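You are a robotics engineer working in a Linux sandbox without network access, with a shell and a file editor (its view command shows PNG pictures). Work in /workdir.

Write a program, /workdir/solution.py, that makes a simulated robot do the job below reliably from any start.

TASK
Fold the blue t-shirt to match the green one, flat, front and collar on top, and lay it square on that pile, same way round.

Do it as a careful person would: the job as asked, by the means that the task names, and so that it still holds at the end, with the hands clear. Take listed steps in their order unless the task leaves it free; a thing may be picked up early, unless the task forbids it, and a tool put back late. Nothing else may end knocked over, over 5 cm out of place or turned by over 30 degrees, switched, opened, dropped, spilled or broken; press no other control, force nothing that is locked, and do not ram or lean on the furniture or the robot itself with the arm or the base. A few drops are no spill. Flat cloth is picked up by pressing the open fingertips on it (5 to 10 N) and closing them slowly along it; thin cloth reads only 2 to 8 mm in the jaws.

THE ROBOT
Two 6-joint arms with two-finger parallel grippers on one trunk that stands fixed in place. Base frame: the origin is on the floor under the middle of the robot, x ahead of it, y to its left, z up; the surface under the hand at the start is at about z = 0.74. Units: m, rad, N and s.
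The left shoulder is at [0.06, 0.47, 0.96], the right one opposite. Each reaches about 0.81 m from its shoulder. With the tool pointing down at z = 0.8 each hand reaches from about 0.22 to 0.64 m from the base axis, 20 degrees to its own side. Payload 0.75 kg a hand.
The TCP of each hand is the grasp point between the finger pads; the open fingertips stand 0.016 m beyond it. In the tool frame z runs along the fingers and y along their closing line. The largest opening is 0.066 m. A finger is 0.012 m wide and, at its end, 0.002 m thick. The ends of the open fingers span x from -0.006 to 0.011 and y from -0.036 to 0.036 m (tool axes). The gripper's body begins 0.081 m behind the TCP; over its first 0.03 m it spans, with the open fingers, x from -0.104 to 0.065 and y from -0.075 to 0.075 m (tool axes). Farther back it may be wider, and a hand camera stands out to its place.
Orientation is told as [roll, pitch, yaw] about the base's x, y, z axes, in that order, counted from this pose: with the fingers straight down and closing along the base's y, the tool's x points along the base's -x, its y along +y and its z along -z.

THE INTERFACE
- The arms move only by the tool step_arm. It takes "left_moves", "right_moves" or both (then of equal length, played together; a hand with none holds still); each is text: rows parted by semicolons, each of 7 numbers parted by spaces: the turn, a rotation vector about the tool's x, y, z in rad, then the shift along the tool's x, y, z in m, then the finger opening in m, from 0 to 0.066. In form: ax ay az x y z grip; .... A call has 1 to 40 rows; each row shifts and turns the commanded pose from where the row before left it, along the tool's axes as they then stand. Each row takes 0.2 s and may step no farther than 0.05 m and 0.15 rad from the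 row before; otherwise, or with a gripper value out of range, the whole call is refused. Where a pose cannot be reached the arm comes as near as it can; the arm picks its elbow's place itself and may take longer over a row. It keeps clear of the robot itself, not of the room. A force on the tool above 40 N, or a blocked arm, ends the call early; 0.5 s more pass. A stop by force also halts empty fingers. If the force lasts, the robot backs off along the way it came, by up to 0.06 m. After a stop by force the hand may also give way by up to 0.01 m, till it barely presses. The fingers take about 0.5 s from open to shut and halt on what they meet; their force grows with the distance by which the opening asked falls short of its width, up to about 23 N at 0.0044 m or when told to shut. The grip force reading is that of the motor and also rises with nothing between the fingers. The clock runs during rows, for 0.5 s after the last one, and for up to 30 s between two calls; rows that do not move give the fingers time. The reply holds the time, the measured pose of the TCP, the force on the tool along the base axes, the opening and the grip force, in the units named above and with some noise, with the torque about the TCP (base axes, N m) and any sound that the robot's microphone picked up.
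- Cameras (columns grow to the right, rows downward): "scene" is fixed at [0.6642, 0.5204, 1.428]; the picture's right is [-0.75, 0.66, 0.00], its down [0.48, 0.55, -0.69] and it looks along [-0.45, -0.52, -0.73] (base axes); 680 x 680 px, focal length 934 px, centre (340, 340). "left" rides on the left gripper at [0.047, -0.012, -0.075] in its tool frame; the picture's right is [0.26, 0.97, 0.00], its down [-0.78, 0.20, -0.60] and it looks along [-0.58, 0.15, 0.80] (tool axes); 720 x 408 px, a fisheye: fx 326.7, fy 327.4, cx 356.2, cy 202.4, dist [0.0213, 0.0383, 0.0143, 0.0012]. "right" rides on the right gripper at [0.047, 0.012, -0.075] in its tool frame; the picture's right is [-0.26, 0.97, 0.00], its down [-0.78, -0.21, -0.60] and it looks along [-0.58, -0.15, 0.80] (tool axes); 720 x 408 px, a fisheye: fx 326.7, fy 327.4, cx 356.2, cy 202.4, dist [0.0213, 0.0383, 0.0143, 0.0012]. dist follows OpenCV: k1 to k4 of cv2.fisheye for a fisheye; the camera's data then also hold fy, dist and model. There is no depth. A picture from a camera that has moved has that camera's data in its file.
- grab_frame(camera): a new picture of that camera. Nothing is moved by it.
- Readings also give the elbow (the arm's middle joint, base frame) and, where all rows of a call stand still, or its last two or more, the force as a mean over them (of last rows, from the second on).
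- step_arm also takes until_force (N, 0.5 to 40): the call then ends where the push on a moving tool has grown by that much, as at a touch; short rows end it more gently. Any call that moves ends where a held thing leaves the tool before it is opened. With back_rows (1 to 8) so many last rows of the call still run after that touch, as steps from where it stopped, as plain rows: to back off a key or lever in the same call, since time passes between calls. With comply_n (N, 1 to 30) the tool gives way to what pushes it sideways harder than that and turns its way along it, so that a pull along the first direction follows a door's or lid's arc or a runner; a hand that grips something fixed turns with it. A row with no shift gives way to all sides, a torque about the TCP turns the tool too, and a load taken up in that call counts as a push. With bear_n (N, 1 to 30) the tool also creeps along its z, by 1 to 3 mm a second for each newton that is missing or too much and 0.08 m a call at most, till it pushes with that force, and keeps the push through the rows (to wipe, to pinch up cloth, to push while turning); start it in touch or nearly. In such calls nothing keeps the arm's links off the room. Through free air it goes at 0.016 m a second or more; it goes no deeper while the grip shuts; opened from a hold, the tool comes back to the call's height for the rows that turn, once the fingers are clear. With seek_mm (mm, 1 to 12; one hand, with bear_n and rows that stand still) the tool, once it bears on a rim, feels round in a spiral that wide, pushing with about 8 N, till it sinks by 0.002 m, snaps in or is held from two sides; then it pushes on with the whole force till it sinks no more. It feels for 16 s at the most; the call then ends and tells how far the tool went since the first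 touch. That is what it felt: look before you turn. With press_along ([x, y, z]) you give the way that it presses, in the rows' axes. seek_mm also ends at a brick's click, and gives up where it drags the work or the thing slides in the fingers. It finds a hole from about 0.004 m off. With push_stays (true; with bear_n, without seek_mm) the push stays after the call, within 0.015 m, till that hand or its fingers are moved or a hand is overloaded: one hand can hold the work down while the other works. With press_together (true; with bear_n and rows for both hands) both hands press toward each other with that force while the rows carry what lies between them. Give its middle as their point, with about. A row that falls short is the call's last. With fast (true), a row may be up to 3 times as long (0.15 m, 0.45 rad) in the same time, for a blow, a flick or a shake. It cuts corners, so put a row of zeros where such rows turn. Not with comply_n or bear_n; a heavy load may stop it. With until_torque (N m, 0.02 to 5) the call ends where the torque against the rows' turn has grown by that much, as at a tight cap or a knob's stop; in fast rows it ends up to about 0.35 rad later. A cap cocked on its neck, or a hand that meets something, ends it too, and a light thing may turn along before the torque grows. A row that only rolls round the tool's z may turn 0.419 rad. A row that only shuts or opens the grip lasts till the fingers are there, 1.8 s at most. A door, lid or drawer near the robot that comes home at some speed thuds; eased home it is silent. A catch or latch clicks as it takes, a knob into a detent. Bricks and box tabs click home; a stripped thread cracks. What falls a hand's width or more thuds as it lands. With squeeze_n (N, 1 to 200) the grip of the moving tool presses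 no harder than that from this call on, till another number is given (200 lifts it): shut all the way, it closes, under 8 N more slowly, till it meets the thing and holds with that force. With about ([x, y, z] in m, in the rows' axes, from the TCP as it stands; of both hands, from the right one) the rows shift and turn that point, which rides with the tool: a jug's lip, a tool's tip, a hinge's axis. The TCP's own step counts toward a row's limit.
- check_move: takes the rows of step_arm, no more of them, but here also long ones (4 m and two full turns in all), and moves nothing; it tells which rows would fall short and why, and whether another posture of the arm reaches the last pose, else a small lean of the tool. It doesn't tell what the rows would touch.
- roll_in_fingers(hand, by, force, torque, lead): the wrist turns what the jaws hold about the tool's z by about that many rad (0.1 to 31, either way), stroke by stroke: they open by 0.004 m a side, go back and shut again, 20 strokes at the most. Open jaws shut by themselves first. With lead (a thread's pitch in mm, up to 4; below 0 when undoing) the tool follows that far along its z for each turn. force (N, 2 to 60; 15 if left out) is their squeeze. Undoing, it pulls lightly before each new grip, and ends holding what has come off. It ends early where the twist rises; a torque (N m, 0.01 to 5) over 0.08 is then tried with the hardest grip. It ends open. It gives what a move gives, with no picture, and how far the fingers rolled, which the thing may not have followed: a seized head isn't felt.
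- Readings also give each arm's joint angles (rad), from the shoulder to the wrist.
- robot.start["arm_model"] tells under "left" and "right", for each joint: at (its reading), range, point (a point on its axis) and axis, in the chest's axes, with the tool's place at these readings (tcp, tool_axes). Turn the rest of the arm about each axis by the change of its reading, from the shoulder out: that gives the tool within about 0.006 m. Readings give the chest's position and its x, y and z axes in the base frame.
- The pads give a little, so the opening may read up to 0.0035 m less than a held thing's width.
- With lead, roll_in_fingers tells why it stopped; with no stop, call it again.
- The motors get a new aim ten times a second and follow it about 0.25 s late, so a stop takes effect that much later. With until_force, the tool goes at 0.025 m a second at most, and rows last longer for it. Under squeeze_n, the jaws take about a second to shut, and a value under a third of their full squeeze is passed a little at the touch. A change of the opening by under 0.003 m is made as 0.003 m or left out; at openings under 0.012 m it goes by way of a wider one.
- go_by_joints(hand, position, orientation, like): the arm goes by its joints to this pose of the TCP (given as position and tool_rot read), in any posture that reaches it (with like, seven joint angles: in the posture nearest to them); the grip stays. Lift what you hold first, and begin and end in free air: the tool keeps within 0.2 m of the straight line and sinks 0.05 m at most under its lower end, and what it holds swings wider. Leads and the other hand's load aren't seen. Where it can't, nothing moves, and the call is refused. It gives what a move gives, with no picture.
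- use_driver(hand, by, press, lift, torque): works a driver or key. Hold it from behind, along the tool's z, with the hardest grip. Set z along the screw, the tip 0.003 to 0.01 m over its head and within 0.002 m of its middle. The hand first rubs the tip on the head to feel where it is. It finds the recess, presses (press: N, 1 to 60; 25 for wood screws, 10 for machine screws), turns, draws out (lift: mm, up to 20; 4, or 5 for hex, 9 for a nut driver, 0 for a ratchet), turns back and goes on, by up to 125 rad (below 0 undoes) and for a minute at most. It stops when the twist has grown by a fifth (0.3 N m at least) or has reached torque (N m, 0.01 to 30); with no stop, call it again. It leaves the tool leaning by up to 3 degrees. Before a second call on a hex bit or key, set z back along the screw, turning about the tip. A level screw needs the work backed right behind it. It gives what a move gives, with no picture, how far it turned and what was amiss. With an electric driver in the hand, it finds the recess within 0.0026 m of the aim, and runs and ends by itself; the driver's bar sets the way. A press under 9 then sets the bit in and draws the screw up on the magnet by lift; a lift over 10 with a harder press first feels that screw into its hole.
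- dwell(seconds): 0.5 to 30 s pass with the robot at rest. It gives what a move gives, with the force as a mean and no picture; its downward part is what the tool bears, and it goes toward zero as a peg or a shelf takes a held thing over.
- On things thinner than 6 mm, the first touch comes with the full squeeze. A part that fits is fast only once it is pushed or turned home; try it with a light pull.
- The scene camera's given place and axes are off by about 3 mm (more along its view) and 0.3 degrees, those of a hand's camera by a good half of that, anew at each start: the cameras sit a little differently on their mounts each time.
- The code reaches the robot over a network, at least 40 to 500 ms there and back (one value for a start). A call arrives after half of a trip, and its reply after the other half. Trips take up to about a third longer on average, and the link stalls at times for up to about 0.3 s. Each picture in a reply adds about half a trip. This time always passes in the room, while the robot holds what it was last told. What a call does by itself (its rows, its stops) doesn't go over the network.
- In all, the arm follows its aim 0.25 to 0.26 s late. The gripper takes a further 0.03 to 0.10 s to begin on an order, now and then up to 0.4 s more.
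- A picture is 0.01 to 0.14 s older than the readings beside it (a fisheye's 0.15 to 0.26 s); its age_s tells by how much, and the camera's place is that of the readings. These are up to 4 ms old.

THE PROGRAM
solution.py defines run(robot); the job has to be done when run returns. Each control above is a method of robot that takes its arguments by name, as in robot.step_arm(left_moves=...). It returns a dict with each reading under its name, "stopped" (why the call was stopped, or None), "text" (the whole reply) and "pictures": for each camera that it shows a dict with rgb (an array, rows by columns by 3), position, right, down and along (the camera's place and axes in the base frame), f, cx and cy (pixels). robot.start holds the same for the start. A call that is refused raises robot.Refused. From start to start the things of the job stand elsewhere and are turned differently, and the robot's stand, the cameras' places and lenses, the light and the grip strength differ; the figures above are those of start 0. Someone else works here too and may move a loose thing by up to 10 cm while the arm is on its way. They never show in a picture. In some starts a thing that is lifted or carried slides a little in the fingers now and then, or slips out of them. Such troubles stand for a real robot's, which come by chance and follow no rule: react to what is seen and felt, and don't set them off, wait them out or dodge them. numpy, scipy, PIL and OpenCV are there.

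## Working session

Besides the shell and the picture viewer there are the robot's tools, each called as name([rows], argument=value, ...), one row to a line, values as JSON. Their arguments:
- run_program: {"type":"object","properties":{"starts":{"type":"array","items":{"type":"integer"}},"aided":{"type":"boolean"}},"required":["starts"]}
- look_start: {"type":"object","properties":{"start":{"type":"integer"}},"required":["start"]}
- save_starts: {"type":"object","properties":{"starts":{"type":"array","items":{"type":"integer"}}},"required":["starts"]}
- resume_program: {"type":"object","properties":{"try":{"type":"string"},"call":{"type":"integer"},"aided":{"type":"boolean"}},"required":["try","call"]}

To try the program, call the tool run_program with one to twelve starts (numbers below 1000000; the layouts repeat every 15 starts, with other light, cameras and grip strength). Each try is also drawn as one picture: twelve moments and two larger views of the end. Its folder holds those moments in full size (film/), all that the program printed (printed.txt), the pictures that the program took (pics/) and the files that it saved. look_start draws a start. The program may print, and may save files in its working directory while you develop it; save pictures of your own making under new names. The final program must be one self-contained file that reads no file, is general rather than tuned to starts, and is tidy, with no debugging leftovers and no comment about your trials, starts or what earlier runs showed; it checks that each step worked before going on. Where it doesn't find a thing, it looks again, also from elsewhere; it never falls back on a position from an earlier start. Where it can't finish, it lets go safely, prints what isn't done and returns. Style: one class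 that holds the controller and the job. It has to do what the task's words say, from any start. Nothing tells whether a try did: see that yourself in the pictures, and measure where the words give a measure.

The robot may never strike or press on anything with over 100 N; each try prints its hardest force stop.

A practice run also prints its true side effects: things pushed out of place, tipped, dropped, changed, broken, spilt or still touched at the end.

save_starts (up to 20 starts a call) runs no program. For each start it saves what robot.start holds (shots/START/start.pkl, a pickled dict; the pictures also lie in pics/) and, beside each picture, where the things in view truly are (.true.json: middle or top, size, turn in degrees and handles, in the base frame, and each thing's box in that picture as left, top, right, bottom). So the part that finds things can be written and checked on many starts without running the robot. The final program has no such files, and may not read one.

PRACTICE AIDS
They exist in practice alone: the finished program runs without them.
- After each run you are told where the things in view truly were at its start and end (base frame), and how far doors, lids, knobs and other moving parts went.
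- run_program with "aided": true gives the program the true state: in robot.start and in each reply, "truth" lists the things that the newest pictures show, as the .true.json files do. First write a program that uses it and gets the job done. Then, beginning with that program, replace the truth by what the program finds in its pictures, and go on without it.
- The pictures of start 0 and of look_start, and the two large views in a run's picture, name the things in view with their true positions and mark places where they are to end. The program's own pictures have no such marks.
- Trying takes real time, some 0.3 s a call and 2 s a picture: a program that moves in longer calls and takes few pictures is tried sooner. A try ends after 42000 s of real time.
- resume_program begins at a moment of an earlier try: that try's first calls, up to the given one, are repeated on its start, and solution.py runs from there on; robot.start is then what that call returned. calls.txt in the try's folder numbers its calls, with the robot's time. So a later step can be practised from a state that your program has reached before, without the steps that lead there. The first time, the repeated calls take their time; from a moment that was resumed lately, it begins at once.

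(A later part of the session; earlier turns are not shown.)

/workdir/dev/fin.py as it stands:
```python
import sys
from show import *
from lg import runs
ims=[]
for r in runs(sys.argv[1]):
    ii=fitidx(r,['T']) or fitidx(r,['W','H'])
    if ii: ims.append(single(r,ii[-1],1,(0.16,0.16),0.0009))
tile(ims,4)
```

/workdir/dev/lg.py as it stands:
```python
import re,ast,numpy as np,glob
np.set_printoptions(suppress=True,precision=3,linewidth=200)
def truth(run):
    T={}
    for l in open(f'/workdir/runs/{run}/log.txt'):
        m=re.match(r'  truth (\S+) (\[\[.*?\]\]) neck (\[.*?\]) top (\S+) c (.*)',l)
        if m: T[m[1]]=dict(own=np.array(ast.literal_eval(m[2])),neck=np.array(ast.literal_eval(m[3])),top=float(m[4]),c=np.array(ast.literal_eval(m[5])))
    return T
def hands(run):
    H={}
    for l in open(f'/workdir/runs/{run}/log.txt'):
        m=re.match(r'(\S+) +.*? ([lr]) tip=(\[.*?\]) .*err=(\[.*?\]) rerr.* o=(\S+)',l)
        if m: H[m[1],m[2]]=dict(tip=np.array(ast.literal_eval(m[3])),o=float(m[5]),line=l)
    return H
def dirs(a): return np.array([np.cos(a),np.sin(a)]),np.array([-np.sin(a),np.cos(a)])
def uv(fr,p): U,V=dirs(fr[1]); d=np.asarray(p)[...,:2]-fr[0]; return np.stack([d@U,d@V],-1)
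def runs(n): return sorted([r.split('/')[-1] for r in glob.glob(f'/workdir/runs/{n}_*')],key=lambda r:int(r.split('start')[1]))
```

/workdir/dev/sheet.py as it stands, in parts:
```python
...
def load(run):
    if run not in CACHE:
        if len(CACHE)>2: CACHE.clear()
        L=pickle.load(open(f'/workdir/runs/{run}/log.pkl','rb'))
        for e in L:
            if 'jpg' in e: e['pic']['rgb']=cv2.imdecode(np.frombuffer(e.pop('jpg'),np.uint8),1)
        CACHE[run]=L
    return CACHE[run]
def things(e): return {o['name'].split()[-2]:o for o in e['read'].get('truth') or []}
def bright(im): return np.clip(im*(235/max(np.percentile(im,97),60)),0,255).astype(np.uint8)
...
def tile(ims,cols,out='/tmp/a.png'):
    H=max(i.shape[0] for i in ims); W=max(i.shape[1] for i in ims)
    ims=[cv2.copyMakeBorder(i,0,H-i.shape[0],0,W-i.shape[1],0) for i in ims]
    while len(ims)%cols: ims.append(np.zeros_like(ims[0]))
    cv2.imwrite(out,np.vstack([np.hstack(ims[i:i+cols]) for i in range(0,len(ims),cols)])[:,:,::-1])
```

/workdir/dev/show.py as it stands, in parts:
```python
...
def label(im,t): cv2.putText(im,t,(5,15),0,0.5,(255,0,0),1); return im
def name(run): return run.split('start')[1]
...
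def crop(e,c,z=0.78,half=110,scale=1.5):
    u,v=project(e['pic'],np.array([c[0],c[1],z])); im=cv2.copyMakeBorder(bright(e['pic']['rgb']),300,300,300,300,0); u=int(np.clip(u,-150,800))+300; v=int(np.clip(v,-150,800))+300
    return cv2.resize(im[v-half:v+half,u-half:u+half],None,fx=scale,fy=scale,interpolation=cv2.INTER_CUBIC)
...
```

run_program(starts=[0,1,2,3,4,5,8,9,11,12,13,25], aided=true)

```text
start 0: the program ran to its end; ended at 202 s after 170 calls; force stops 0; side effects: none; picture: runs/017_start0/film.png
truly, at the start (base frame, m): blue t-shirt middle [0.522, 0.172, 0.742], its own corners (two of the hem, then the upper outer ends) [[0.268, 0.043, 0.742], [0.319, 0.372, 0.742], [0.675, 0.403, 0.743], [0.596, -0.095, 0.743]], the middle of its top edge [0.722, 0.141, 0.742], 100% lying open; folded green t-shirt middle [0.499, -0.256, 0.771], turned -83.0 degrees; folded red t-shirt middle [0.501, -0.26, 0.75], turned -85.0 degrees
truly, at the end (base frame, m): blue t-shirt middle [0.468, -0.223, 0.795], its own corners (two of the hem, then the upper outer ends) [[0.568, -0.217, 0.785], [0.545, -0.306, 0.792], [0.492, -0.176, 0.809], [0.418, -0.195, 0.81]], the middle of its top edge [0.469, -0.137, 0.764], 31% lying open; folded green t-shirt middle [0.522, -0.262, 0.771], turned -70.0 degrees; folded red t-shirt middle [0.518, -0.254, 0.75], turned -72.0 degrees

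start 1: the program ran to its end; ended at 390 s after 320 calls; force stops 2, the hardest at 42 N; side effects: none; picture: runs/017_start1/film.png
truly, at the start (base frame, m): blue t-shirt middle [0.526, 0.11, 0.742], its own corners (two of the hem, then the upper outer ends) [[0.332, -0.099, 0.742], [0.266, 0.227, 0.742], [0.588, 0.38, 0.743], [0.689, -0.114, 0.743]], the middle of its top edge [0.725, 0.151, 0.742], 100% lying open; folded green t-shirt middle [0.572, -0.359, 0.771], turned -112.0 degrees; folded red t-shirt middle [0.566, -0.362, 0.75], turned -114.0 degrees
truly, at the end (base frame, m): blue t-shirt middle [0.368, 0.124, 0.752], its own corners (two of the hem, then the upper outer ends) [[0.267, 0.141, 0.754], [0.338, 0.018, 0.749], [0.333, 0.192, 0.754], [0.364, 0.066, 0.751]], the middle of its top edge [0.253, 0.092, 0.742], 27% lying open; folded green t-shirt middle [0.573, -0.339, 0.771], turned -103.0 degrees; folded red t-shirt middle [0.549, -0.341, 0.75], turned -99.0 degrees

start 2: the program ran to its end; ended at 229 s after 170 calls; force stops 0; side effects: none; picture: runs/017_start2/film.png
truly, at the start (base frame, m): blue t-shirt middle [0.522, 0.084, 0.742], its own corners (two of the hem, then the upper outer ends) [[0.25, -0.001, 0.742], [0.354, 0.315, 0.742], [0.71, 0.287, 0.743], [0.552, -0.192, 0.743]], the middle of its top edge [0.714, 0.02, 0.742], 100% lying open; folded green t-shirt middle [0.411, -0.404, 0.771], turned -82.0 degrees; folded red t-shirt middle [0.413, -0.408, 0.75], turned -85.0 degrees
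truly, at the end (base frame, m): blue t-shirt middle [0.417, -0.395, 0.795], its own corners (two of the hem, then the upper outer ends) [[0.515, -0.345, 0.794], [0.532, -0.487, 0.789], [0.418, -0.34, 0.791], [0.446, -0.448, 0.801]], the middle of its top edge [0.515, -0.368, 0.793], 28% lying open; folded green t-shirt middle [0.417, -0.395, 0.771], turned -82.0 degrees; folded red t-shirt middle [0.419, -0.39, 0.75], turned -84.0 degrees

start 3: the program ran to its end; ended at 268 s after 200 calls; force stops 0; side effects: none; picture: runs/017_start3/film.png
truly, at the start (base frame, m): blue t-shirt middle [0.435, 0.184, 0.742], its own corners (two of the hem, then the upper outer ends) [[0.193, 0.033, 0.742], [0.215, 0.365, 0.742], [0.566, 0.428, 0.743], [0.533, -0.076, 0.743]], the middle of its top edge [0.637, 0.17, 0.742], 100% lying open; folded green t-shirt middle [0.457, -0.265, 0.771], turned -112.0 degrees; folded red t-shirt middle [0.451, -0.268, 0.75], turned -115.0 degrees
truly, at the end (base frame, m): blue t-shirt middle [0.488, -0.285, 0.796], its own corners (two of the hem, then the upper outer ends) [[0.583, -0.286, 0.79], [0.586, -0.312, 0.8], [0.52, -0.228, 0.79], [0.485, -0.337, 0.8]], the middle of its top edge [0.567, -0.329, 0.808], 25% lying open; folded green t-shirt middle [0.485, -0.28, 0.771], turned -109.0 degrees; folded red t-shirt middle [0.486, -0.281, 0.75], turned -108.0 degrees

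start 4: the program ran to its end; ended at 296 s after 177 calls; force stops 0; side effects: none; picture: runs/017_start4/film.png
truly, at the start (base frame, m): blue t-shirt middle [0.481, 0.144, 0.742], its own corners (two of the hem, then the upper outer ends) [[0.291, -0.069, 0.742], [0.219, 0.256, 0.742], [0.538, 0.416, 0.743], [0.648, -0.077, 0.743]], the middle of its top edge [0.679, 0.188, 0.742], 100% lying open; folded green t-shirt middle [0.378, -0.325, 0.771], turned -99.0 degrees; folded red t-shirt middle [0.375, -0.339, 0.75], turned -101.0 degrees
truly, at the end (base frame, m): blue t-shirt middle [0.321, -0.257, 0.782], its own corners (two of the hem, then the upper outer ends) [[0.411, -0.308, 0.785], [0.367, -0.412, 0.815], [0.325, -0.174, 0.765], [0.252, -0.235, 0.745]], the middle of its top edge [0.297, -0.134, 0.742], 34% lying open; folded green t-shirt middle [0.379, -0.323, 0.771], turned -101.0 degrees; folded red t-shirt middle [0.381, -0.322, 0.75], turned -102.0 degrees

start 5: the program ran to its end; ended at 308 s after 216 calls; force stops 0; side effects: none; picture: runs/017_start5/film.png
truly, at the start (base frame, m): blue t-shirt middle [0.427, -0.062, 0.742], its own corners (two of the hem, then the upper outer ends) [[0.185, -0.212, 0.742], [0.207, 0.12, 0.742], [0.559, 0.182, 0.743], [0.524, -0.321, 0.743]], the middle of its top edge [0.629, -0.075, 0.742], 100% lying open; folded green t-shirt middle [0.44, -0.46, 0.771], turned -59.0 degrees
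truly, at the end (base frame, m): blue t-shirt middle [0.449, -0.445, 0.796], its own corners (two of the hem, then the upper outer ends) [[0.527, -0.376, 0.797], [0.557, -0.415, 0.796], [0.419, -0.393, 0.798], [0.478, -0.475, 0.794]], the middle of its top edge [0.526, -0.405, 0.789], 26% lying open; folded green t-shirt middle [0.45, -0.45, 0.771], turned -68.0 degrees; folded red t-shirt middle [0.45, -0.45, 0.75], turned -70.0 degrees

start 8: the program ran to its end; ended at 231 s after 176 calls; force stops 0; side effects: none; picture: runs/017_start8/film.png
truly, at the start (base frame, m): blue t-shirt middle [0.516, 0.193, 0.742], its own corners (two of the hem, then the upper outer ends) [[0.298, 0.01, 0.742], [0.273, 0.342, 0.742], [0.612, 0.453, 0.743], [0.65, -0.05, 0.743]], the middle of its top edge [0.718, 0.209, 0.742], 100% lying open; folded green t-shirt middle [0.4, -0.335, 0.771], turned -88.0 degrees; folded red t-shirt middle [0.4, -0.342, 0.75], turned -90.0 degrees
truly, at the end (base frame, m): blue t-shirt middle [0.382, -0.321, 0.801], its own corners (two of the hem, then the upper outer ends) [[0.507, -0.319, 0.803], [0.492, -0.364, 0.803], [0.413, -0.302, 0.798], [0.341, -0.323, 0.829]], the middle of its top edge [0.396, -0.248, 0.809], 26% lying open; folded green t-shirt middle [0.404, -0.332, 0.771], turned -88.0 degrees; folded red t-shirt middle [0.406, -0.331, 0.75], turned -89.0 degrees

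start 9: the program ran to its end; ended at 229 s after 205 calls; force stops 3, the hardest at 77 N; side effects: none; picture: runs/017_start9/film.png
truly, at the start (base frame, m): blue t-shirt middle [0.513, 0.174, 0.742], its own corners (two of the hem, then the upper outer ends) [[0.281, 0.008, 0.742], [0.282, 0.341, 0.742], [0.628, 0.426, 0.743], [0.627, -0.079, 0.743]], the middle of its top edge [0.716, 0.174, 0.742], 100% lying open; folded green t-shirt middle [0.441, -0.314, 0.771], turned -87.0 degrees
truly, at the end (base frame, m): blue t-shirt middle [0.388, -0.255, 0.778], its own corners (two of the hem, then the upper outer ends) [[0.518, -0.243, 0.794], [0.519, -0.343, 0.787], [0.391, -0.214, 0.751], [0.298, -0.268, 0.762]], the middle of its top edge [0.303, -0.146, 0.742], 39% lying open; folded green t-shirt middle [0.45, -0.321, 0.771], turned -76.0 degrees; folded red t-shirt middle [0.45, -0.311, 0.75], turned -79.0 degrees

start 11: the program ran to its end; ended at 285 s after 196 calls; force stops 1, the hardest at 40 N; side effects: none; picture: runs/017_start11/film.png
truly, at the start (base frame, m): blue t-shirt middle [0.481, 0.118, 0.742], its own corners (two of the hem, then the upper outer ends) [[0.224, -0.006, 0.742], [0.282, 0.322, 0.742], [0.638, 0.347, 0.743], [0.551, -0.15, 0.743]], the middle of its top edge [0.681, 0.083, 0.742], 100% lying open; folded green t-shirt middle [0.454, -0.301, 0.771], turned -109.0 degrees; folded red t-shirt middle [0.449, -0.306, 0.75], turned -112.0 degrees
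truly, at the end (base frame, m): blue t-shirt middle [0.429, -0.259, 0.804], its own corners (two of the hem, then the upper outer ends) [[0.543, -0.285, 0.798], [0.453, -0.39, 0.793], [0.451, -0.235, 0.799], [0.395, -0.254, 0.841]], the middle of its top edge [0.449, -0.196, 0.834], 25% lying open; folded green t-shirt middle [0.443, -0.285, 0.771], turned -108.0 degrees; folded red t-shirt middle [0.444, -0.284, 0.75], turned -107.0 degrees

start 12: the program ran to its end; ended at 306 s after 227 calls; force stops 0; side effects: none; picture: runs/017_start12/film.png
truly, at the start (base frame, m): blue t-shirt middle [0.502, 0.112, 0.742], its own corners (two of the hem, then the upper outer ends) [[0.288, -0.075, 0.742], [0.256, 0.256, 0.742], [0.591, 0.374, 0.742], [0.641, -0.128, 0.743]], the middle of its top edge [0.704, 0.132, 0.742], 100% lying open; folded green t-shirt middle [0.514, -0.313, 0.771], turned -92.0 degrees; folded red t-shirt middle [0.513, -0.324, 0.75], turned -95.0 degrees
truly, at the end (base frame, m): blue t-shirt middle [0.5, -0.34, 0.802], its own corners (two of the hem, then the upper outer ends) [[0.561, -0.273, 0.8], [0.595, -0.328, 0.812], [0.462, -0.332, 0.843], [0.505, -0.39, 0.815]], the middle of its top edge [0.51, -0.425, 0.81], 26% lying open; folded green t-shirt middle [0.523, -0.311, 0.771], turned -87.0 degrees; folded red t-shirt middle [0.523, -0.309, 0.75], turned -87.0 degrees

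start 13: the program ran to its end; ended at 94 s after 58 calls; force stops 0; side effects: none; picture: runs/017_start13/film.png
truly, at the start (base frame, m): blue t-shirt middle [0.467, 0.211, 0.742], its own corners (two of the hem, then the upper outer ends) [[0.217, 0.075, 0.742], [0.258, 0.405, 0.742], [0.612, 0.447, 0.743], [0.55, -0.053, 0.743]], the middle of its top edge [0.668, 0.186, 0.742], 100% lying open; folded green t-shirt middle [0.394, -0.259, 0.771], turned -84.0 degrees; folded red t-shirt middle [0.396, -0.264, 0.75], turned -87.0 degrees
truly, at the end (base frame, m): blue t-shirt middle [0.483, 0.212, 0.744], its own corners (two of the hem, then the upper outer ends) [[0.292, 0.077, 0.742], [0.327, 0.395, 0.742], [0.614, 0.447, 0.741], [0.549, -0.053, 0.742]], the middle of its top edge [0.669, 0.186, 0.742], 89% lying open; folded green t-shirt middle [0.394, -0.259, 0.771], turned -84.0 degrees; folded red t-shirt middle [0.396, -0.264, 0.75], turned -87.0 degrees

start 25: the program ran to its end; ended at 236 s after 192 calls; force stops 0; side effects: none; picture: runs/017_start25/film.png
truly, at the start (base frame, m): blue t-shirt middle [0.453, 0.169, 0.742], its own corners (two of the hem, then the upper outer ends) [[0.184, 0.075, 0.742], [0.278, 0.395, 0.742], [0.635, 0.379, 0.743], [0.491, -0.105, 0.743]], the middle of its top edge [0.647, 0.112, 0.742], 100% lying open; folded green t-shirt middle [0.421, -0.257, 0.771], turned -89.0 degrees; folded red t-shirt middle [0.42, -0.266, 0.75], turned -92.0 degrees
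truly, at the end (base frame, m): blue t-shirt middle [0.393, -0.233, 0.798], its own corners (two of the hem, then the upper outer ends) [[0.489, -0.25, 0.792], [0.465, -0.37, 0.767], [0.376, -0.266, 0.809], [0.36, -0.243, 0.817]], the middle of its top edge [0.426, -0.263, 0.804], 29% lying open; folded green t-shirt middle [0.437, -0.266, 0.771], turned -85.0 degrees; folded red t-shirt middle [0.44, -0.253, 0.75], turned -83.0 degrees
```

```bash
cd /workdir/dev; python score.py 017 | cut -c1-330; python fin.py 017; python hemend.py 017
```

```text
  0 len  213 wid sh  146 fold  164 | edges far   -9 near   -7 L  +50 R  -19 | neck v +101 ang -18.7 skew +18 hem u  +66  +14 v  +27  -49 top  70 open 0.31 | pile  24 +13 t=202.3 
  1 len  250 wid sh  149 fold  160 | edges far -295 near +315 L +426 R -382 | neck v -56 ang +22.7 skew -54 hem u   +3  +99 v +399 +295 top  -2 open 0.27 | pile  20  +9 t=389.5 ['SHORT T', 'SHORT T', 'SHORT T', 'SHORT T', 'SHORT T', 'SHORT T', 'SHORT T', 'SHORT T', 'SHORT T', 'SHORT T', 'SHORT T', 'SHORT T', 'SHORT T', 'SHORT T'
  2 len  209 wid sh  210 fold  179 | edges far   +0 near  -20 L   +1 R  +20 | neck v +23 ang -1.5 skew  -0 hem u   +3   +0 v  +36 -107 top  37 open 0.28 | pile  11  +0 t=228.6 
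  3 len  210 wid sh  153 fold  163 | edges far   -0 near  -19 L   -1 R   -4 | neck v -21 ang +7.9 skew -28 hem u   +1  +12 v  +26   +3 top  60 open 0.25 | pile  32  +3 t=267.6 
  4 len  257 wid sh  151 fold   92 | edges far  -30 near  +58 L +126 R   -0 | neck v +107 ang -46.7 skew +65 hem u +145 +122 v  +21  -90 top  46 open 0.34 | pile   2  -2 t=295.0 
  5 len  222 wid sh  158 fold  162 | edges far  +14 near  -21 L   +3 R   -8 | neck v  +8 ang +6.8 skew -22 hem u  +12  +25 v  +40   -8 top  40 open 0.26 | pile  14  -9 t=307.5 
  8 len  240 wid sh  154 fold  149 | edges far   +5 near   +5 L   -1 R  -11 | neck v +79 ang -7.0 skew +39 hem u +108  +92 v   +9  -35 top  61 open 0.26 | pile   5  +0 t=230.5 
  9 len  287 wid sh  180 fold   67 | edges far   -9 near  +67 L +141 R  -18 | neck v +126 ang -41.8 skew +129 hem u +185 +162 v  +59  -38 top  49 open 0.39 | pile  11 +11 t=228.8 ['SHORT T', 'SHORT T', 'SHORT T']
 11 len  224 wid sh  174 fold  151 | edges far   -9 near   +4 L   +8 R  -11 | neck v +77 ang -7.4 skew +59 hem u +117  +64 v  +31  -97 top  65 open 0.25 | pile  19  +1 t=284.5 ['SHORT pre']
 12 len  203 wid sh  142 fold  150 | edges far  -16 near   -9 L  -12 R  +16 | neck v -99 ang +14.1 skew -21 hem u  +59  +90 v  +36  -21 top  66 open 0.26 | pile   9  +5 t=305.1 
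 13 len  400 wid sh  490 fold  313 | edges far +220 near  -48 L +585 R -283 | neck v -20 ang -14.2 skew +68 hem u -386 -318 v +345 +657 top  -9 open 0.89 | pile   0  +0 t=93.7 ['Not done: a side of the shirt could not be folded in']
 25 len  238 wid sh  164 fold  143 | edges far  -13 near  +22 L  +25 R   +4 | neck v  -6 ang -20.6 skew +96 hem u  +64  +30 v  +11 -106 top  62 open 0.29 | pile  18  +4 t=235.8 
0 H meas 223x204 fold [-212. -207.] hem [[-14.0, -23.0], [-14.0, 103.0]] top 44 tips u -50 -48 z 0.783 0.783 o 0.0043 0.004 
       W meas 223x204 fold [-210. -209.] hem [[-15.0, -25.0], [-15.0, 104.0]] top 41
1 H meas 226x198 fold [-226. -203.] hem [[-22.0, -41.0], [-83.0, 79.0]] top 49 tips u -51 -56 z 0.781 0.783 o 0.0018 0.0032 
       W meas 226x198 fold [-230. -202.] hem [[-22.0, -42.0], [-83.0, 84.0]] top 40
2 H meas 221x194 fold [-212. -205.] hem [[-15.0, -18.0], [-16.0, 91.0]] top 65 tips u -44 -34 z 0.786 0.786 o 0.003 0.0052 
       W meas 221x194 fold [-212. -208.] hem [[-17.0, -18.0], [-17.0, 96.0]] top 45
3 H meas 219x181 fold [-206. -202.] hem [[-19.0, -30.0], [-11.0, -13.0]] top 39 tips u -35 -37 z 0.784 0.781 o 0.0019 0.0046 
       W meas 219x181 fold [-203. -202.] hem [[-21.0, -32.0], [-10.0, -15.0]] top 35
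4 H meas 218x183 fold [-206. -196.] hem [[-10.0, -5.0], [-2.0, 50.0]] top 41 tips u -45 -37 z 0.785 0.78 o 0.0045 0.0027 
       W meas 218x183 fold [-205. -199.] hem [[-10.0, -5.0], [-1.0, 48.0]] top 34
5 H meas 225x194 fold [-210. -202.] hem [[-11.0, -31.0], [-8.0, 24.0]] top 38 tips u -48 -43 z 0.784 0.785 o 0.0035 0.0049 
       W meas 225x194 fold [-205. -203.] hem [[-10.0, -31.0], [-8.0, 22.0]] top 40
8 H meas 220x196 fold [-204. -201.] hem [[-5.0, -22.0], [-3.0, 35.0]] top 36 tips u -41 -42 z 0.786 0.783 o 0.0041 0.0032 
       W meas 220x196 fold [-204. -201.] hem [[-5.0, -23.0], [-3.0, 35.0]] top 34
9 H meas 222x209 fold [-204. -201.] hem [[-2.0, -30.0], [-7.0, 64.0]] top 36 tips u -37 -28 z 0.785 0.783 o 0.0028 0.0031 
       W meas 222x209 fold [-204. -201.] hem [[-3.0, -31.0], [-6.0, 66.0]] top 35
11 H meas 218x177 fold [-207. -197.] hem [[-10.0, -27.0], [-5.0, 50.0]] top 39 tips u -42 -28 z 0.787 0.789 o 0.0027 0.0053 
       W meas 218x177 fold [-205. -199.] hem [[-12.0, -28.0], [-3.0, 46.0]] top 37
12 H meas 217x181 fold [-206. -187.] hem [[-2.0, -22.0], [-1.0, 21.0]] top 37 tips u -31 -20 z 0.786 0.783 o 0.0036 0.0032 
       W meas 217x181 fold [-205. -190.] hem [[-1.0, -22.0], [-1.0, 20.0]] top 36
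13  
       None
25 H meas 226x188 fold [-213. -200.] hem [[-19.0, -26.0], [-24.0, 65.0]] top 36 tips u -56 -37 z 0.783 0.784 o 0.0022 0.0037 
       W meas 226x188 fold [-211. -204.] hem [[-19.0, -26.0], [-28.0, 63.0]] top 33
```

View /tmp/a.png

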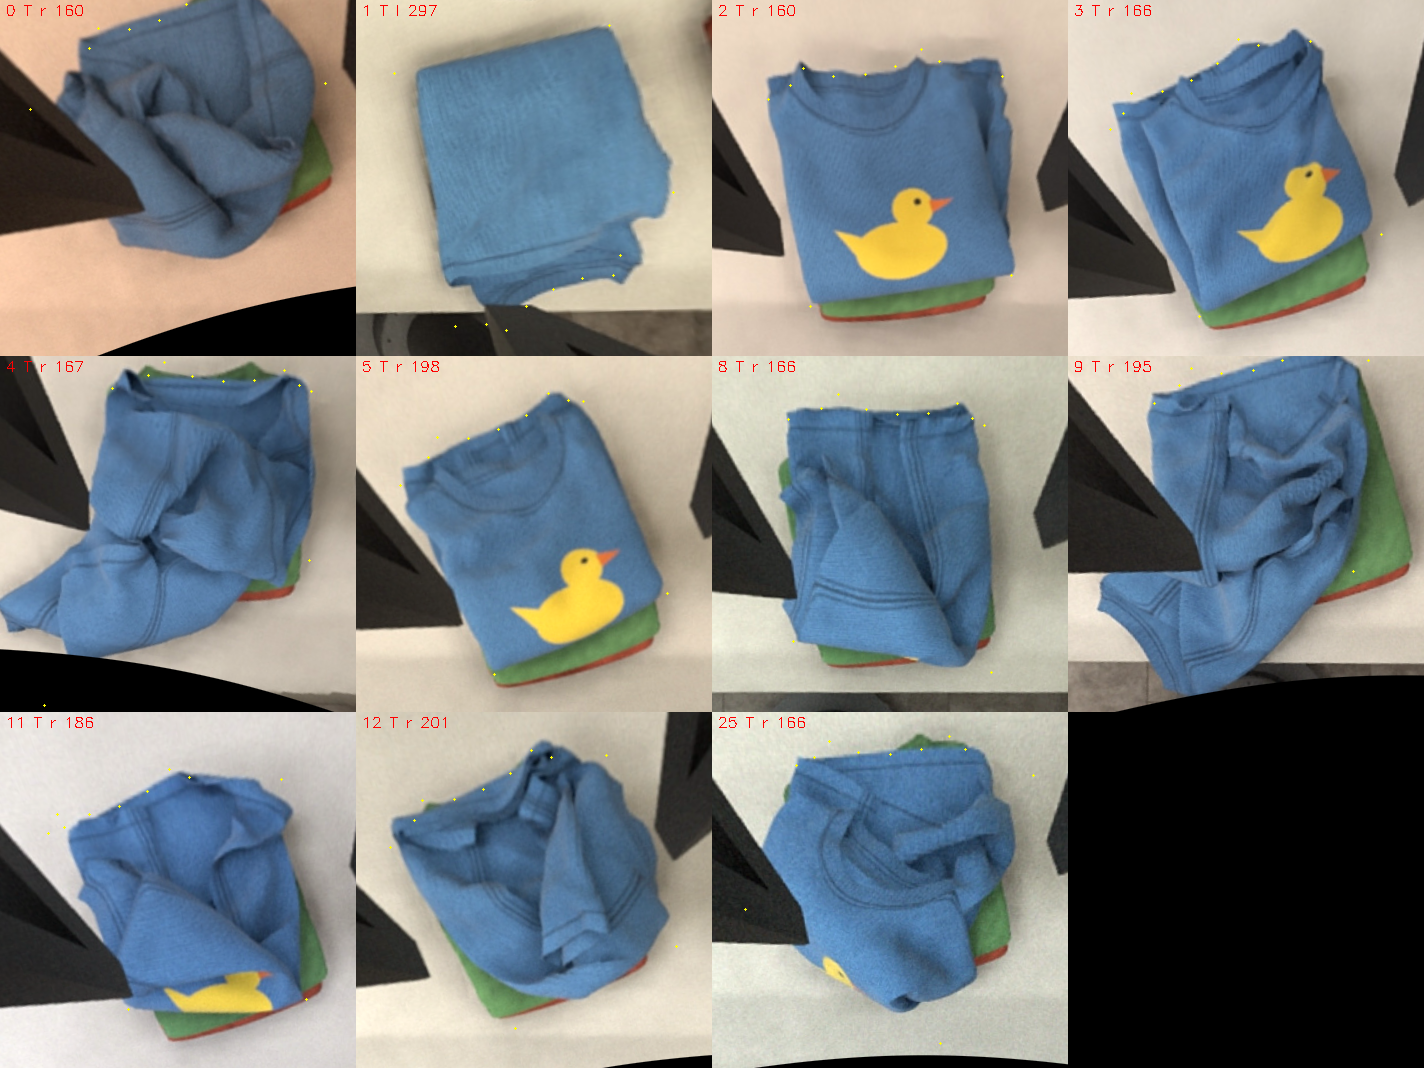

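```bash
cd /workdir/dev; python - <<'E'
from show import *
ims=[]
for r in ('017_start0','017_start8','017_start5','017_start12'):
    L=[e for e in load(r) if e['tag'] in('Tpress','Tshut')]
    for cam in ('left','right'):
        for tag in ('Tpress','Tshut'):
            e=[e for e in L if e['cam']==cam and e['tag']==tag][-1]
            ims.append(label(bright(e['pic']['rgb'])[60:380,150:570].copy(),f'{name(r)} {tag} {cam}'))
tile(ims,4)
E
for k in 0 8 5 12 9 1; do echo == $k; grep -E "shift T|Tpress|Tshut|SHORT T|Theld|Tdown" ../runs/017_start$k/log.txt | cut -c1-210 | head -16; done
```

```text
== 0
  shift T left [1. 3.]
  shift T right [ -0. -10.]
  Tpress     c=129 t=154.8 w=1513 l tip=[0.32, 0.219, 0.749] rot=[-117, -13, -34] err=[5, -3, 12] F=[-5.1, 3.8, 17.7] o=0.0595
  Tpress     c=129 t=154.8 w=1513 r tip=[0.301, 0.037, 0.747] rot=[105, -4, 23] err=[1, 4, 10] F=[0.5, 1.4, 3.0] o=0.0597
  Tshut      c=132 t=160.7 w=1663 l tip=[0.325, 0.216, 0.75] rot=[-116, -12, -34] err=[9, -5, 13] F=[0.5, 1.1, 19.7] o=0.0043
  Tshut      c=132 t=160.7 w=1663 r tip=[0.3, 0.037, 0.745] rot=[105, -4, 23] err=[0, 3, 8] F=[0.4, -1.3, 7.5] o=0.0013
  Theld      c=135 t=163.7 w=1732 l tip=[0.347, 0.219, 0.985] rot=[-96, -17, -34] err=[-1, 1, -11] F=[1.0, -1.1, -2.2] o=0.0035
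  Theld      c=135 t=163.7 w=1732 r tip=[0.323, 0.031, 0.979] rot=[84, -11, 22] err=[-3, 0, -18] F=[-1.0, -0.9, -2.9] o=0.001
  Theld      c=139 t=167.7 w=1807 l tip=[0.32, -0.105, 0.993] rot=[-63, 6, -37] err=[3, 1, -3] F=[-2.8, 6.8, -1.9] o=0.0035
  Theld      c=139 t=167.7 w=1807 r tip=[0.404, -0.271, 0.988] rot=[117, -22, 15] err=[1, 3, -8] F=[5.1, 1.6, -0.3] o=0.001
  Theld      c=143 t=170.2 w=1864 l tip=[0.382, -0.074, 0.925] rot=[-63, 10, -35] err=[0, -2, 3] F=[-0.3, -0.4, 0.5] o=0.0035
  Theld      c=143 t=170.2 w=1864 r tip=[0.464, -0.24, 0.924] rot=[118, -17, 16] err=[-3, 0, 2] F=[-5.9, -1.9, 0.0] o=0.0008
  Theld      c=147 t=173.2 w=1973 l tip=[0.477, -0.021, 0.808] rot=[-63, 16, -31] err=[-1, 1, 0] F=[-4.2, 3.9, 1.5] o=0.0035
  Theld      c=147 t=173.2 w=1973 r tip=[0.56, -0.188, 0.809] rot=[117, -11, 20] err=[-3, 3, 1] F=[-9.7, -3.6, 0.9] o=0.0008
  Tdown      c=150 t=173.2 w=1989 l tip=[0.477, -0.021, 0.808] rot=[-63, 16, -31] err=[-1, 1, 0] F=[-4.2, 3.9, 1.5] o=0.0035
  Tdown      c=150 t=173.2 w=1989 r tip=[0.56, -0.188, 0.809] rot=[117, -11, 20] err=[-3, 3, 1] F=[-9.7, -3.6, 0.9] o=0.0008
== 8
  shift T left [ 3. 10.]
  shift T right [-8. 18.]
  Tpress     c=135 t=175.4 w=1710 l tip=[0.319, 0.167, 0.747] rot=[-97, -2, -37] err=[2, -3, 10] F=[-4.2, 3.7, 12.6] o=0.0658
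  Tpress     c=135 t=175.4 w=1710 r tip=[0.297, 0.039, 0.751] rot=[84, 4, 22] err=[5, 3, 14] F=[-1.1, -5.2, 7.0] o=0.066
  Tshut      c=138 t=181.5 w=1894 l tip=[0.323, 0.166, 0.747] rot=[-97, -2, -37] err=[6, -4, 10] F=[-0.9, 1.9, 11.0] o=0.0065
  Tshut      c=138 t=181.5 w=1894 r tip=[0.298, 0.042, 0.752] rot=[84, 5, 23] err=[6, 6, 15] F=[-0.5, -3.5, 6.4] o=0.007
  Theld      c=141 t=184.8 w=1994 l tip=[0.342, 0.168, 0.98] rot=[-96, -17, -34] err=[0, 0, -13] F=[-0.6, -0.4, -3.8] o=0.006
  Theld      c=141 t=184.8 w=1994 r tip=[0.327, 0.031, 0.982] rot=[84, -10, 23] err=[1, -2, -11] F=[-1.9, -1.7, -2.0] o=0.0061
  Theld      c=145 t=189.5 w=2101 l tip=[0.245, -0.111, 0.991] rot=[-79, -5, -37] err=[2, 2, -2] F=[-2.8, 5.1, -1.5] o=0.0053
  Theld      c=145 t=189.5 w=2101 r tip=[0.271, -0.246, 0.991] rot=[101, -16, 20] err=[2, 1, -2] F=[3.1, 3.2, -0.2] o=0.0061
  Theld      c=149 t=192.2 w=2176 l tip=[0.31, -0.098, 0.919] rot=[-79, 0, -36] err=[-3, 2, -1] F=[-3.0, 5.6, -0.1] o=0.0053
  Theld      c=149 t=192.2 w=2176 r tip=[0.335, -0.233, 0.925] rot=[101, -12, 21] err=[-3, 0, 5] F=[-2.6, -0.8, 0.5] o=0.0061
  Theld      c=153 t=195.2 w=2268 l tip=[0.417, -0.079, 0.81] rot=[-79, 6, -35] err=[-1, 1, 2] F=[-4.1, 4.2, 1.6] o=0.0053
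  Theld      c=153 t=195.2 w=2268 r tip=[0.441, -0.211, 0.813] rot=[101, -5, 22] err=[-2, 2, 5] F=[-3.4, -0.3, 1.4] o=0.0061
  Tdown      c=156 t=195.2 w=2291 l tip=[0.417, -0.079, 0.81] rot=[-79, 6, -35] err=[-1, 1, 2] F=[-4.1, 4.2, 1.6] o=0.0053
  Tdown      c=156 t=195.2 w=2291 r tip=[0.441, -0.211, 0.813] rot=[101, -5, 22] err=[-2, 2, 5] F=[-3.4, -0.3, 1.4] o=0.0061
== 5
  shift T left [-1.  3.]
  shift T right [  7. -10.]
  Tpress     c=143 t=209.9 w=1938 l tip=[0.323, 0.175, 0.748] rot=[-120, -16, -33] err=[0, -5, 11] F=[-4.7, 2.8, 10.8] o=0.0594
  Tpress     c=143 t=209.9 w=1938 r tip=[0.301, 0.008, 0.747] rot=[102, -2, 22] err=[3, 4, 10] F=[-2.7, -3.1, 8.5] o=0.0589
  Tshut      c=146 t=212.0 w=2001 l tip=[0.326, 0.173, 0.749] rot=[-119, -15, -34] err=[3, -7, 12] F=[-1.1, -0.2, 10.8] o=0.0049
  Tshut      c=146 t=212.0 w=2001 r tip=[0.294, 0.009, 0.746] rot=[101, -3, 22] err=[-4, 4, 9] F=[-7.5, -7.4, 14.3] o=0.0
  shift T right None
  Tdown      c=151 t=215.4 w=2108 l tip=[0.326, 0.173, 0.749] rot=[-119, -15, -34] err=[3, -7, 12] F=[-1.8, 0.8, 11.2] o=0.0049
  Tdown      c=151 t=215.4 w=2108 r tip=[0.309, -0.033, 0.799] rot=[101, -1, 4] err=[1, -1, -4] F=[-2.6, -4.0, -0.8] o=0.0658
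  shift T left [-7. -7.]
  shift T right [ 7. -3.]
  Tpress     c=167 t=233.3 w=2266 l tip=[0.322, 0.175, 0.748] rot=[-126, -19, -31] err=[0, -5, 11] F=[-4.7, 3.2, 10.9] o=0.0594
  Tpress     c=167 t=233.3 w=2266 r tip=[0.288, 0.031, 0.751] rot=[95, 0, 23] err=[5, 7, 14] F=[-1.8, -3.1, 9.3] o=0.0597
  Tshut      c=170 t=239.6 w=2479 l tip=[0.326, 0.172, 0.749] rot=[-126, -18, -32] err=[4, -8, 12] F=[-0.5, -0.1, 12.6] o=0.0078
  Tshut      c=170 t=239.6 w=2479 r tip=[0.291, 0.033, 0.752] rot=[95, 1, 24] err=[8, 8, 15] F=[1.0, 0.8, 10.8] o=0.0049
  Theld      c=173 t=243.1 w=2585 l tip=[0.341, 0.169, 0.983] rot=[-105, -22, -32] err=[-4, -4, -11] F=[0.3, -3.1, -3.4] o=0.0064
== 12
  shift T left [-5. -9.]
  shift T right [ 3. -7.]
  Tpress     c=137 t=191.1 w=1718 l tip=[0.31, 0.165, 0.748] rot=[-102, -4, -37] err=[3, -6, 11] F=[-5.2, 4.1, 15.1] o=0.0596
  Tpress     c=137 t=191.1 w=1718 r tip=[0.331, 0.016, 0.747] rot=[119, -9, 21] err=[2, 4, 10] F=[-0.6, -0.6, 1.5] o=0.0601
  Tshut      c=140 t=194.0 w=1801 l tip=[0.314, 0.162, 0.749] rot=[-101, -4, -37] err=[7, -8, 12] F=[2.5, 1.0, 14.5] o=0.0038
  Tshut      c=140 t=194.0 w=1801 r tip=[0.33, 0.015, 0.744] rot=[119, -9, 20] err=[1, 4, 7] F=[-1.7, -1.9, 1.5] o=0.0
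  shift T right [-13.  -7.]
  Tpress     c=146 t=200.1 w=1966 r tip=[0.321, 0.012, 0.746] rot=[119, -7, 22] err=[2, 5, 11] F=[0.6, -0.2, 1.7] o=0.059
  Tshut      c=148 t=201.7 w=2017 r tip=[0.322, 0.011, 0.745] rot=[119, -7, 22] err=[2, 4, 10] F=[-0.1, -0.1, 1.4] o=0.0
  shift T right [-0.  2.]
  Tpress     c=153 t=207.4 w=2186 r tip=[0.323, 0.014, 0.742] rot=[119, -6, 22] err=[0, 4, 9] F=[-1.4, -3.0, 2.5] o=0.0596
  Tshut      c=155 t=209.1 w=2235 r tip=[0.325, 0.015, 0.742] rot=[119, -5, 23] err=[2, 5, 9] F=[0.4, 1.4, 2.2] o=0.0
  Tdown      c=157 t=210.5 w=2279 l tip=[0.315, 0.162, 0.749] rot=[-101, -4, -37] err=[7, -8, 12] F=[0.1, 1.1, 15.8] o=0.0038
  Tdown      c=157 t=210.5 w=2279 r tip=[0.322, 0.01, 0.777] rot=[119, -6, 21] err=[-2, 0, -13] F=[2.2, 4.0, -2.4] o=0.0
  shift T left [ 5. -3.]
  shift T right [ 2. -3.]
== 9
  shift T left [ 3. 10.]
  shift T right [-4.  3.]
  Tpress     c=129 t=154.4 w=1472 l tip=[0.317, 0.183, 0.747] rot=[-110, -11, -35] err=[0, -1, 10] F=[-9.2, 13.8, 24.3] o=0.054
  Tpress     c=129 t=154.4 w=1472 r tip=[0.312, 0.007, 0.746] rot=[111, -6, 22] err=[1, 5, 9] F=[-0.1, 1.0, 2.9] o=0.0521
SHORT T 132 ['stopped in row 1 (left hand): the force on the tool passed its limit at 74 N (the readings are from after the stop); the commanded pose is now the measured one']
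  Tshut      c=133 t=156.6 w=1521 l tip=[0.31, 0.185, 0.749] rot=[-110, -12, -35] err=[-4, 1, 1] F=[-2.6, 1.6, 0.7] o=0.0
  Tshut      c=133 t=156.6 w=1521 r tip=[0.312, 0.008, 0.746] rot=[111, -6, 22] err=[0, 0, 0] F=[-0.5, -0.7, 1.6] o=0.0028
  shift T left [-3.  2.]
  Tpress     c=139 t=161.7 w=1631 l tip=[0.316, 0.185, 0.747] rot=[-109, -10, -36] err=[-1, 1, 12] F=[-9.3, 14.8, 29.8] o=0.0535
SHORT T 141 ['stopped in row 1 (left hand): the force on the tool passed its limit at 77 N (the readings are from after the stop); the commanded pose is now the measured one']
  Tshut      c=142 t=163.9 w=1682 l tip=[0.309, 0.187, 0.749] rot=[-110, -11, -36] err=[-1, 1, 0] F=[-2.7, 1.2, 2.2] o=0.0
  shift T left [-1.  1.]
SHORT T 147 ['stopped in row 8 (left hand): the force on the tool passed its limit at 54 N (the readings are from after the stop); the commanded pose is now the measured one']
  Tpress     c=147 t=169.1 w=1791 l tip=[0.32, 0.184, 0.749] rot=[-110, -8, -37] err=[0, 0, 0] F=[-2.4, 5.5, 9.9] o=0.0529
  Tshut      c=149 t=170.1 w=1813 l tip=[0.32, 0.184, 0.748] rot=[-110, -7, -36] err=[1, 0, 0] F=[0.7, 1.0, 0.7] o=0.0
  Tdown      c=151 t=171.2 w=1836 l tip=[0.321, 0.184, 0.783] rot=[-109, -7, -36] err=[2, 0, -7] F=[3.0, -0.9, -3.3] o=0.0
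== 1
  shift T left [-0. 11.]
  shift T right [-3.  1.]
  Tpress     c=154 t=223.2 w=1833 l tip=[0.292, 0.191, 0.743] rot=[-90, 1, -36] err=[1, -3, 6] F=[-4.4, 4.1, 8.3] o=0.066
  Tpress     c=154 t=223.2 w=1833 r tip=[0.295, 0.058, 0.747] rot=[90, 2, 23] err=[4, 5, 10] F=[-0.7, -0.8, 6.1] o=0.066
  Tshut      c=157 t=226.0 w=1907 l tip=[0.287, 0.189, 0.743] rot=[-91, 0, -37] err=[-4, -5, 6] F=[-12.5, 8.5, 19.1] o=0.0
  Tshut      c=157 t=226.0 w=1907 r tip=[0.296, 0.06, 0.748] rot=[89, 3, 23] err=[5, 6, 11] F=[-1.8, -2.3, 8.6] o=0.0035
  shift T left [4. 8.]
SHORT T 163 ['stopped in row 7 (left hand): the force on the tool passed its limit at 41 N (the readings are from after the stop); the commanded pose is now the measured one']
  Tpress     c=163 t=232.3 w=2093 l tip=[0.301, 0.198, 0.746] rot=[-91, 4, -37] err=[0, 0, 0] F=[0.4, 0.9, 0.3] o=0.066
  Tshut      c=165 t=233.9 w=2142 l tip=[0.301, 0.199, 0.745] rot=[-91, 4, -37] err=[-1, 0, -1] F=[-0.6, 0.7, -0.8] o=0.0
  shift T left None
  Tdown      c=169 t=236.9 w=2242 l tip=[0.294, 0.243, 0.795] rot=[-90, -1, -17] err=[-4, 5, -8] F=[0.7, 0.5, -5.3] o=0.0658
  Tdown      c=169 t=236.9 w=2242 r tip=[0.296, 0.061, 0.749] rot=[89, 3, 23] err=[5, 7, 12] F=[-0.9, -1.6, 2.4] o=0.0035
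  shift T left [-1. -6.]
  shift T right [ 1. -1.]
SHORT T 182 ["left hand out of reach, approached as far as the arm can: row 9 (row 9: the arm would meet the robot's body; short by 0.005 m and 0.0 rad)"]
```

View /tmp/a.png

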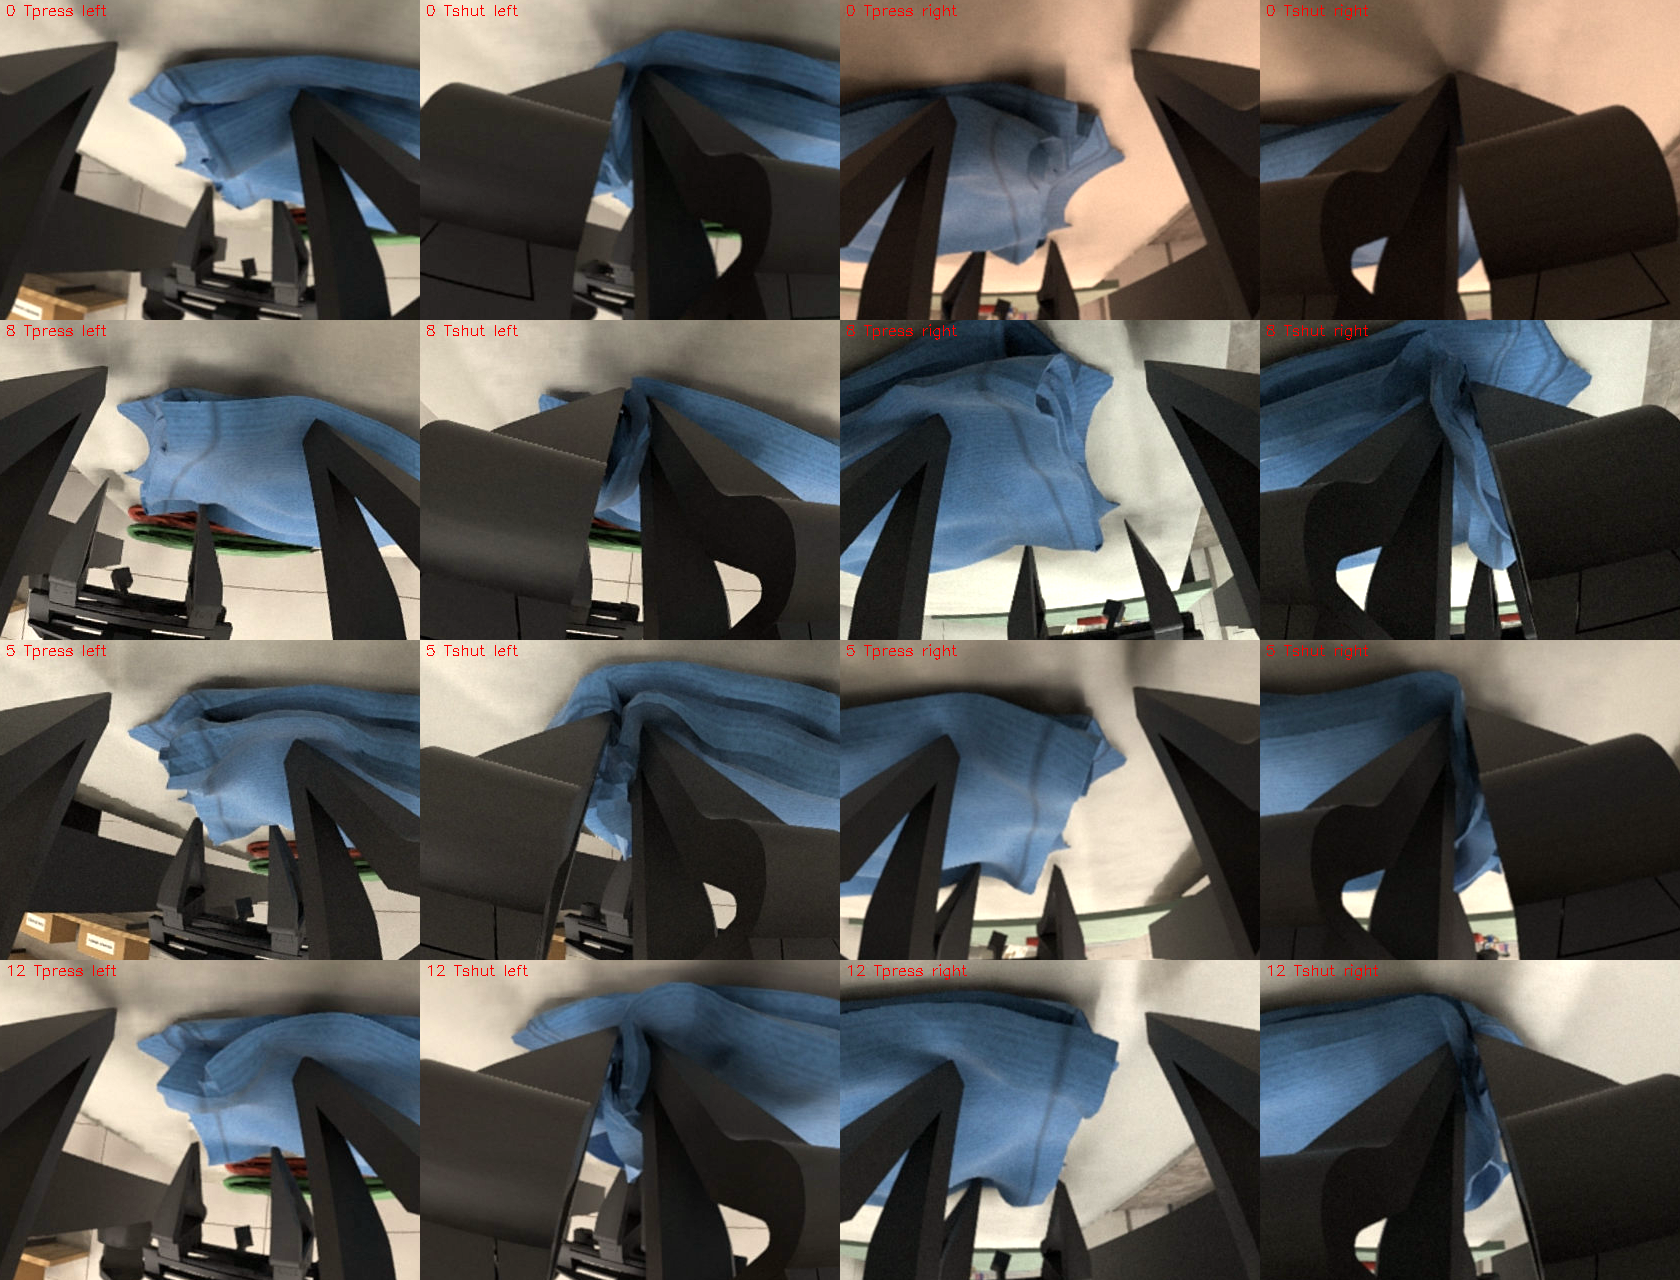

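```bash
cd /workdir/dev; python - <<'E'
from show import *
ims=[]
for r in ('016_start8','016_start19','016_start2'):
    L=[e for e in load(r) if e['tag'] in('Theld','Tdown')]
    sc=[e for e in L if e['cam']=='scene']
    for e in sc[:2]:
        c=np.array(things(e)['blue']['centre']); ims.append(label(crop(e,c,c[2],150,1.4),f'{name(r)} {e["tag"]}'))
    for cam in('left','right'):
        e=[e for e in L if e['cam']==cam][0]; ims.append(cv2.resize(bright(e['pic']['rgb'])[:,156:564],(420,420)))
tile(ims,4)
E
```

```text
(no output)
```

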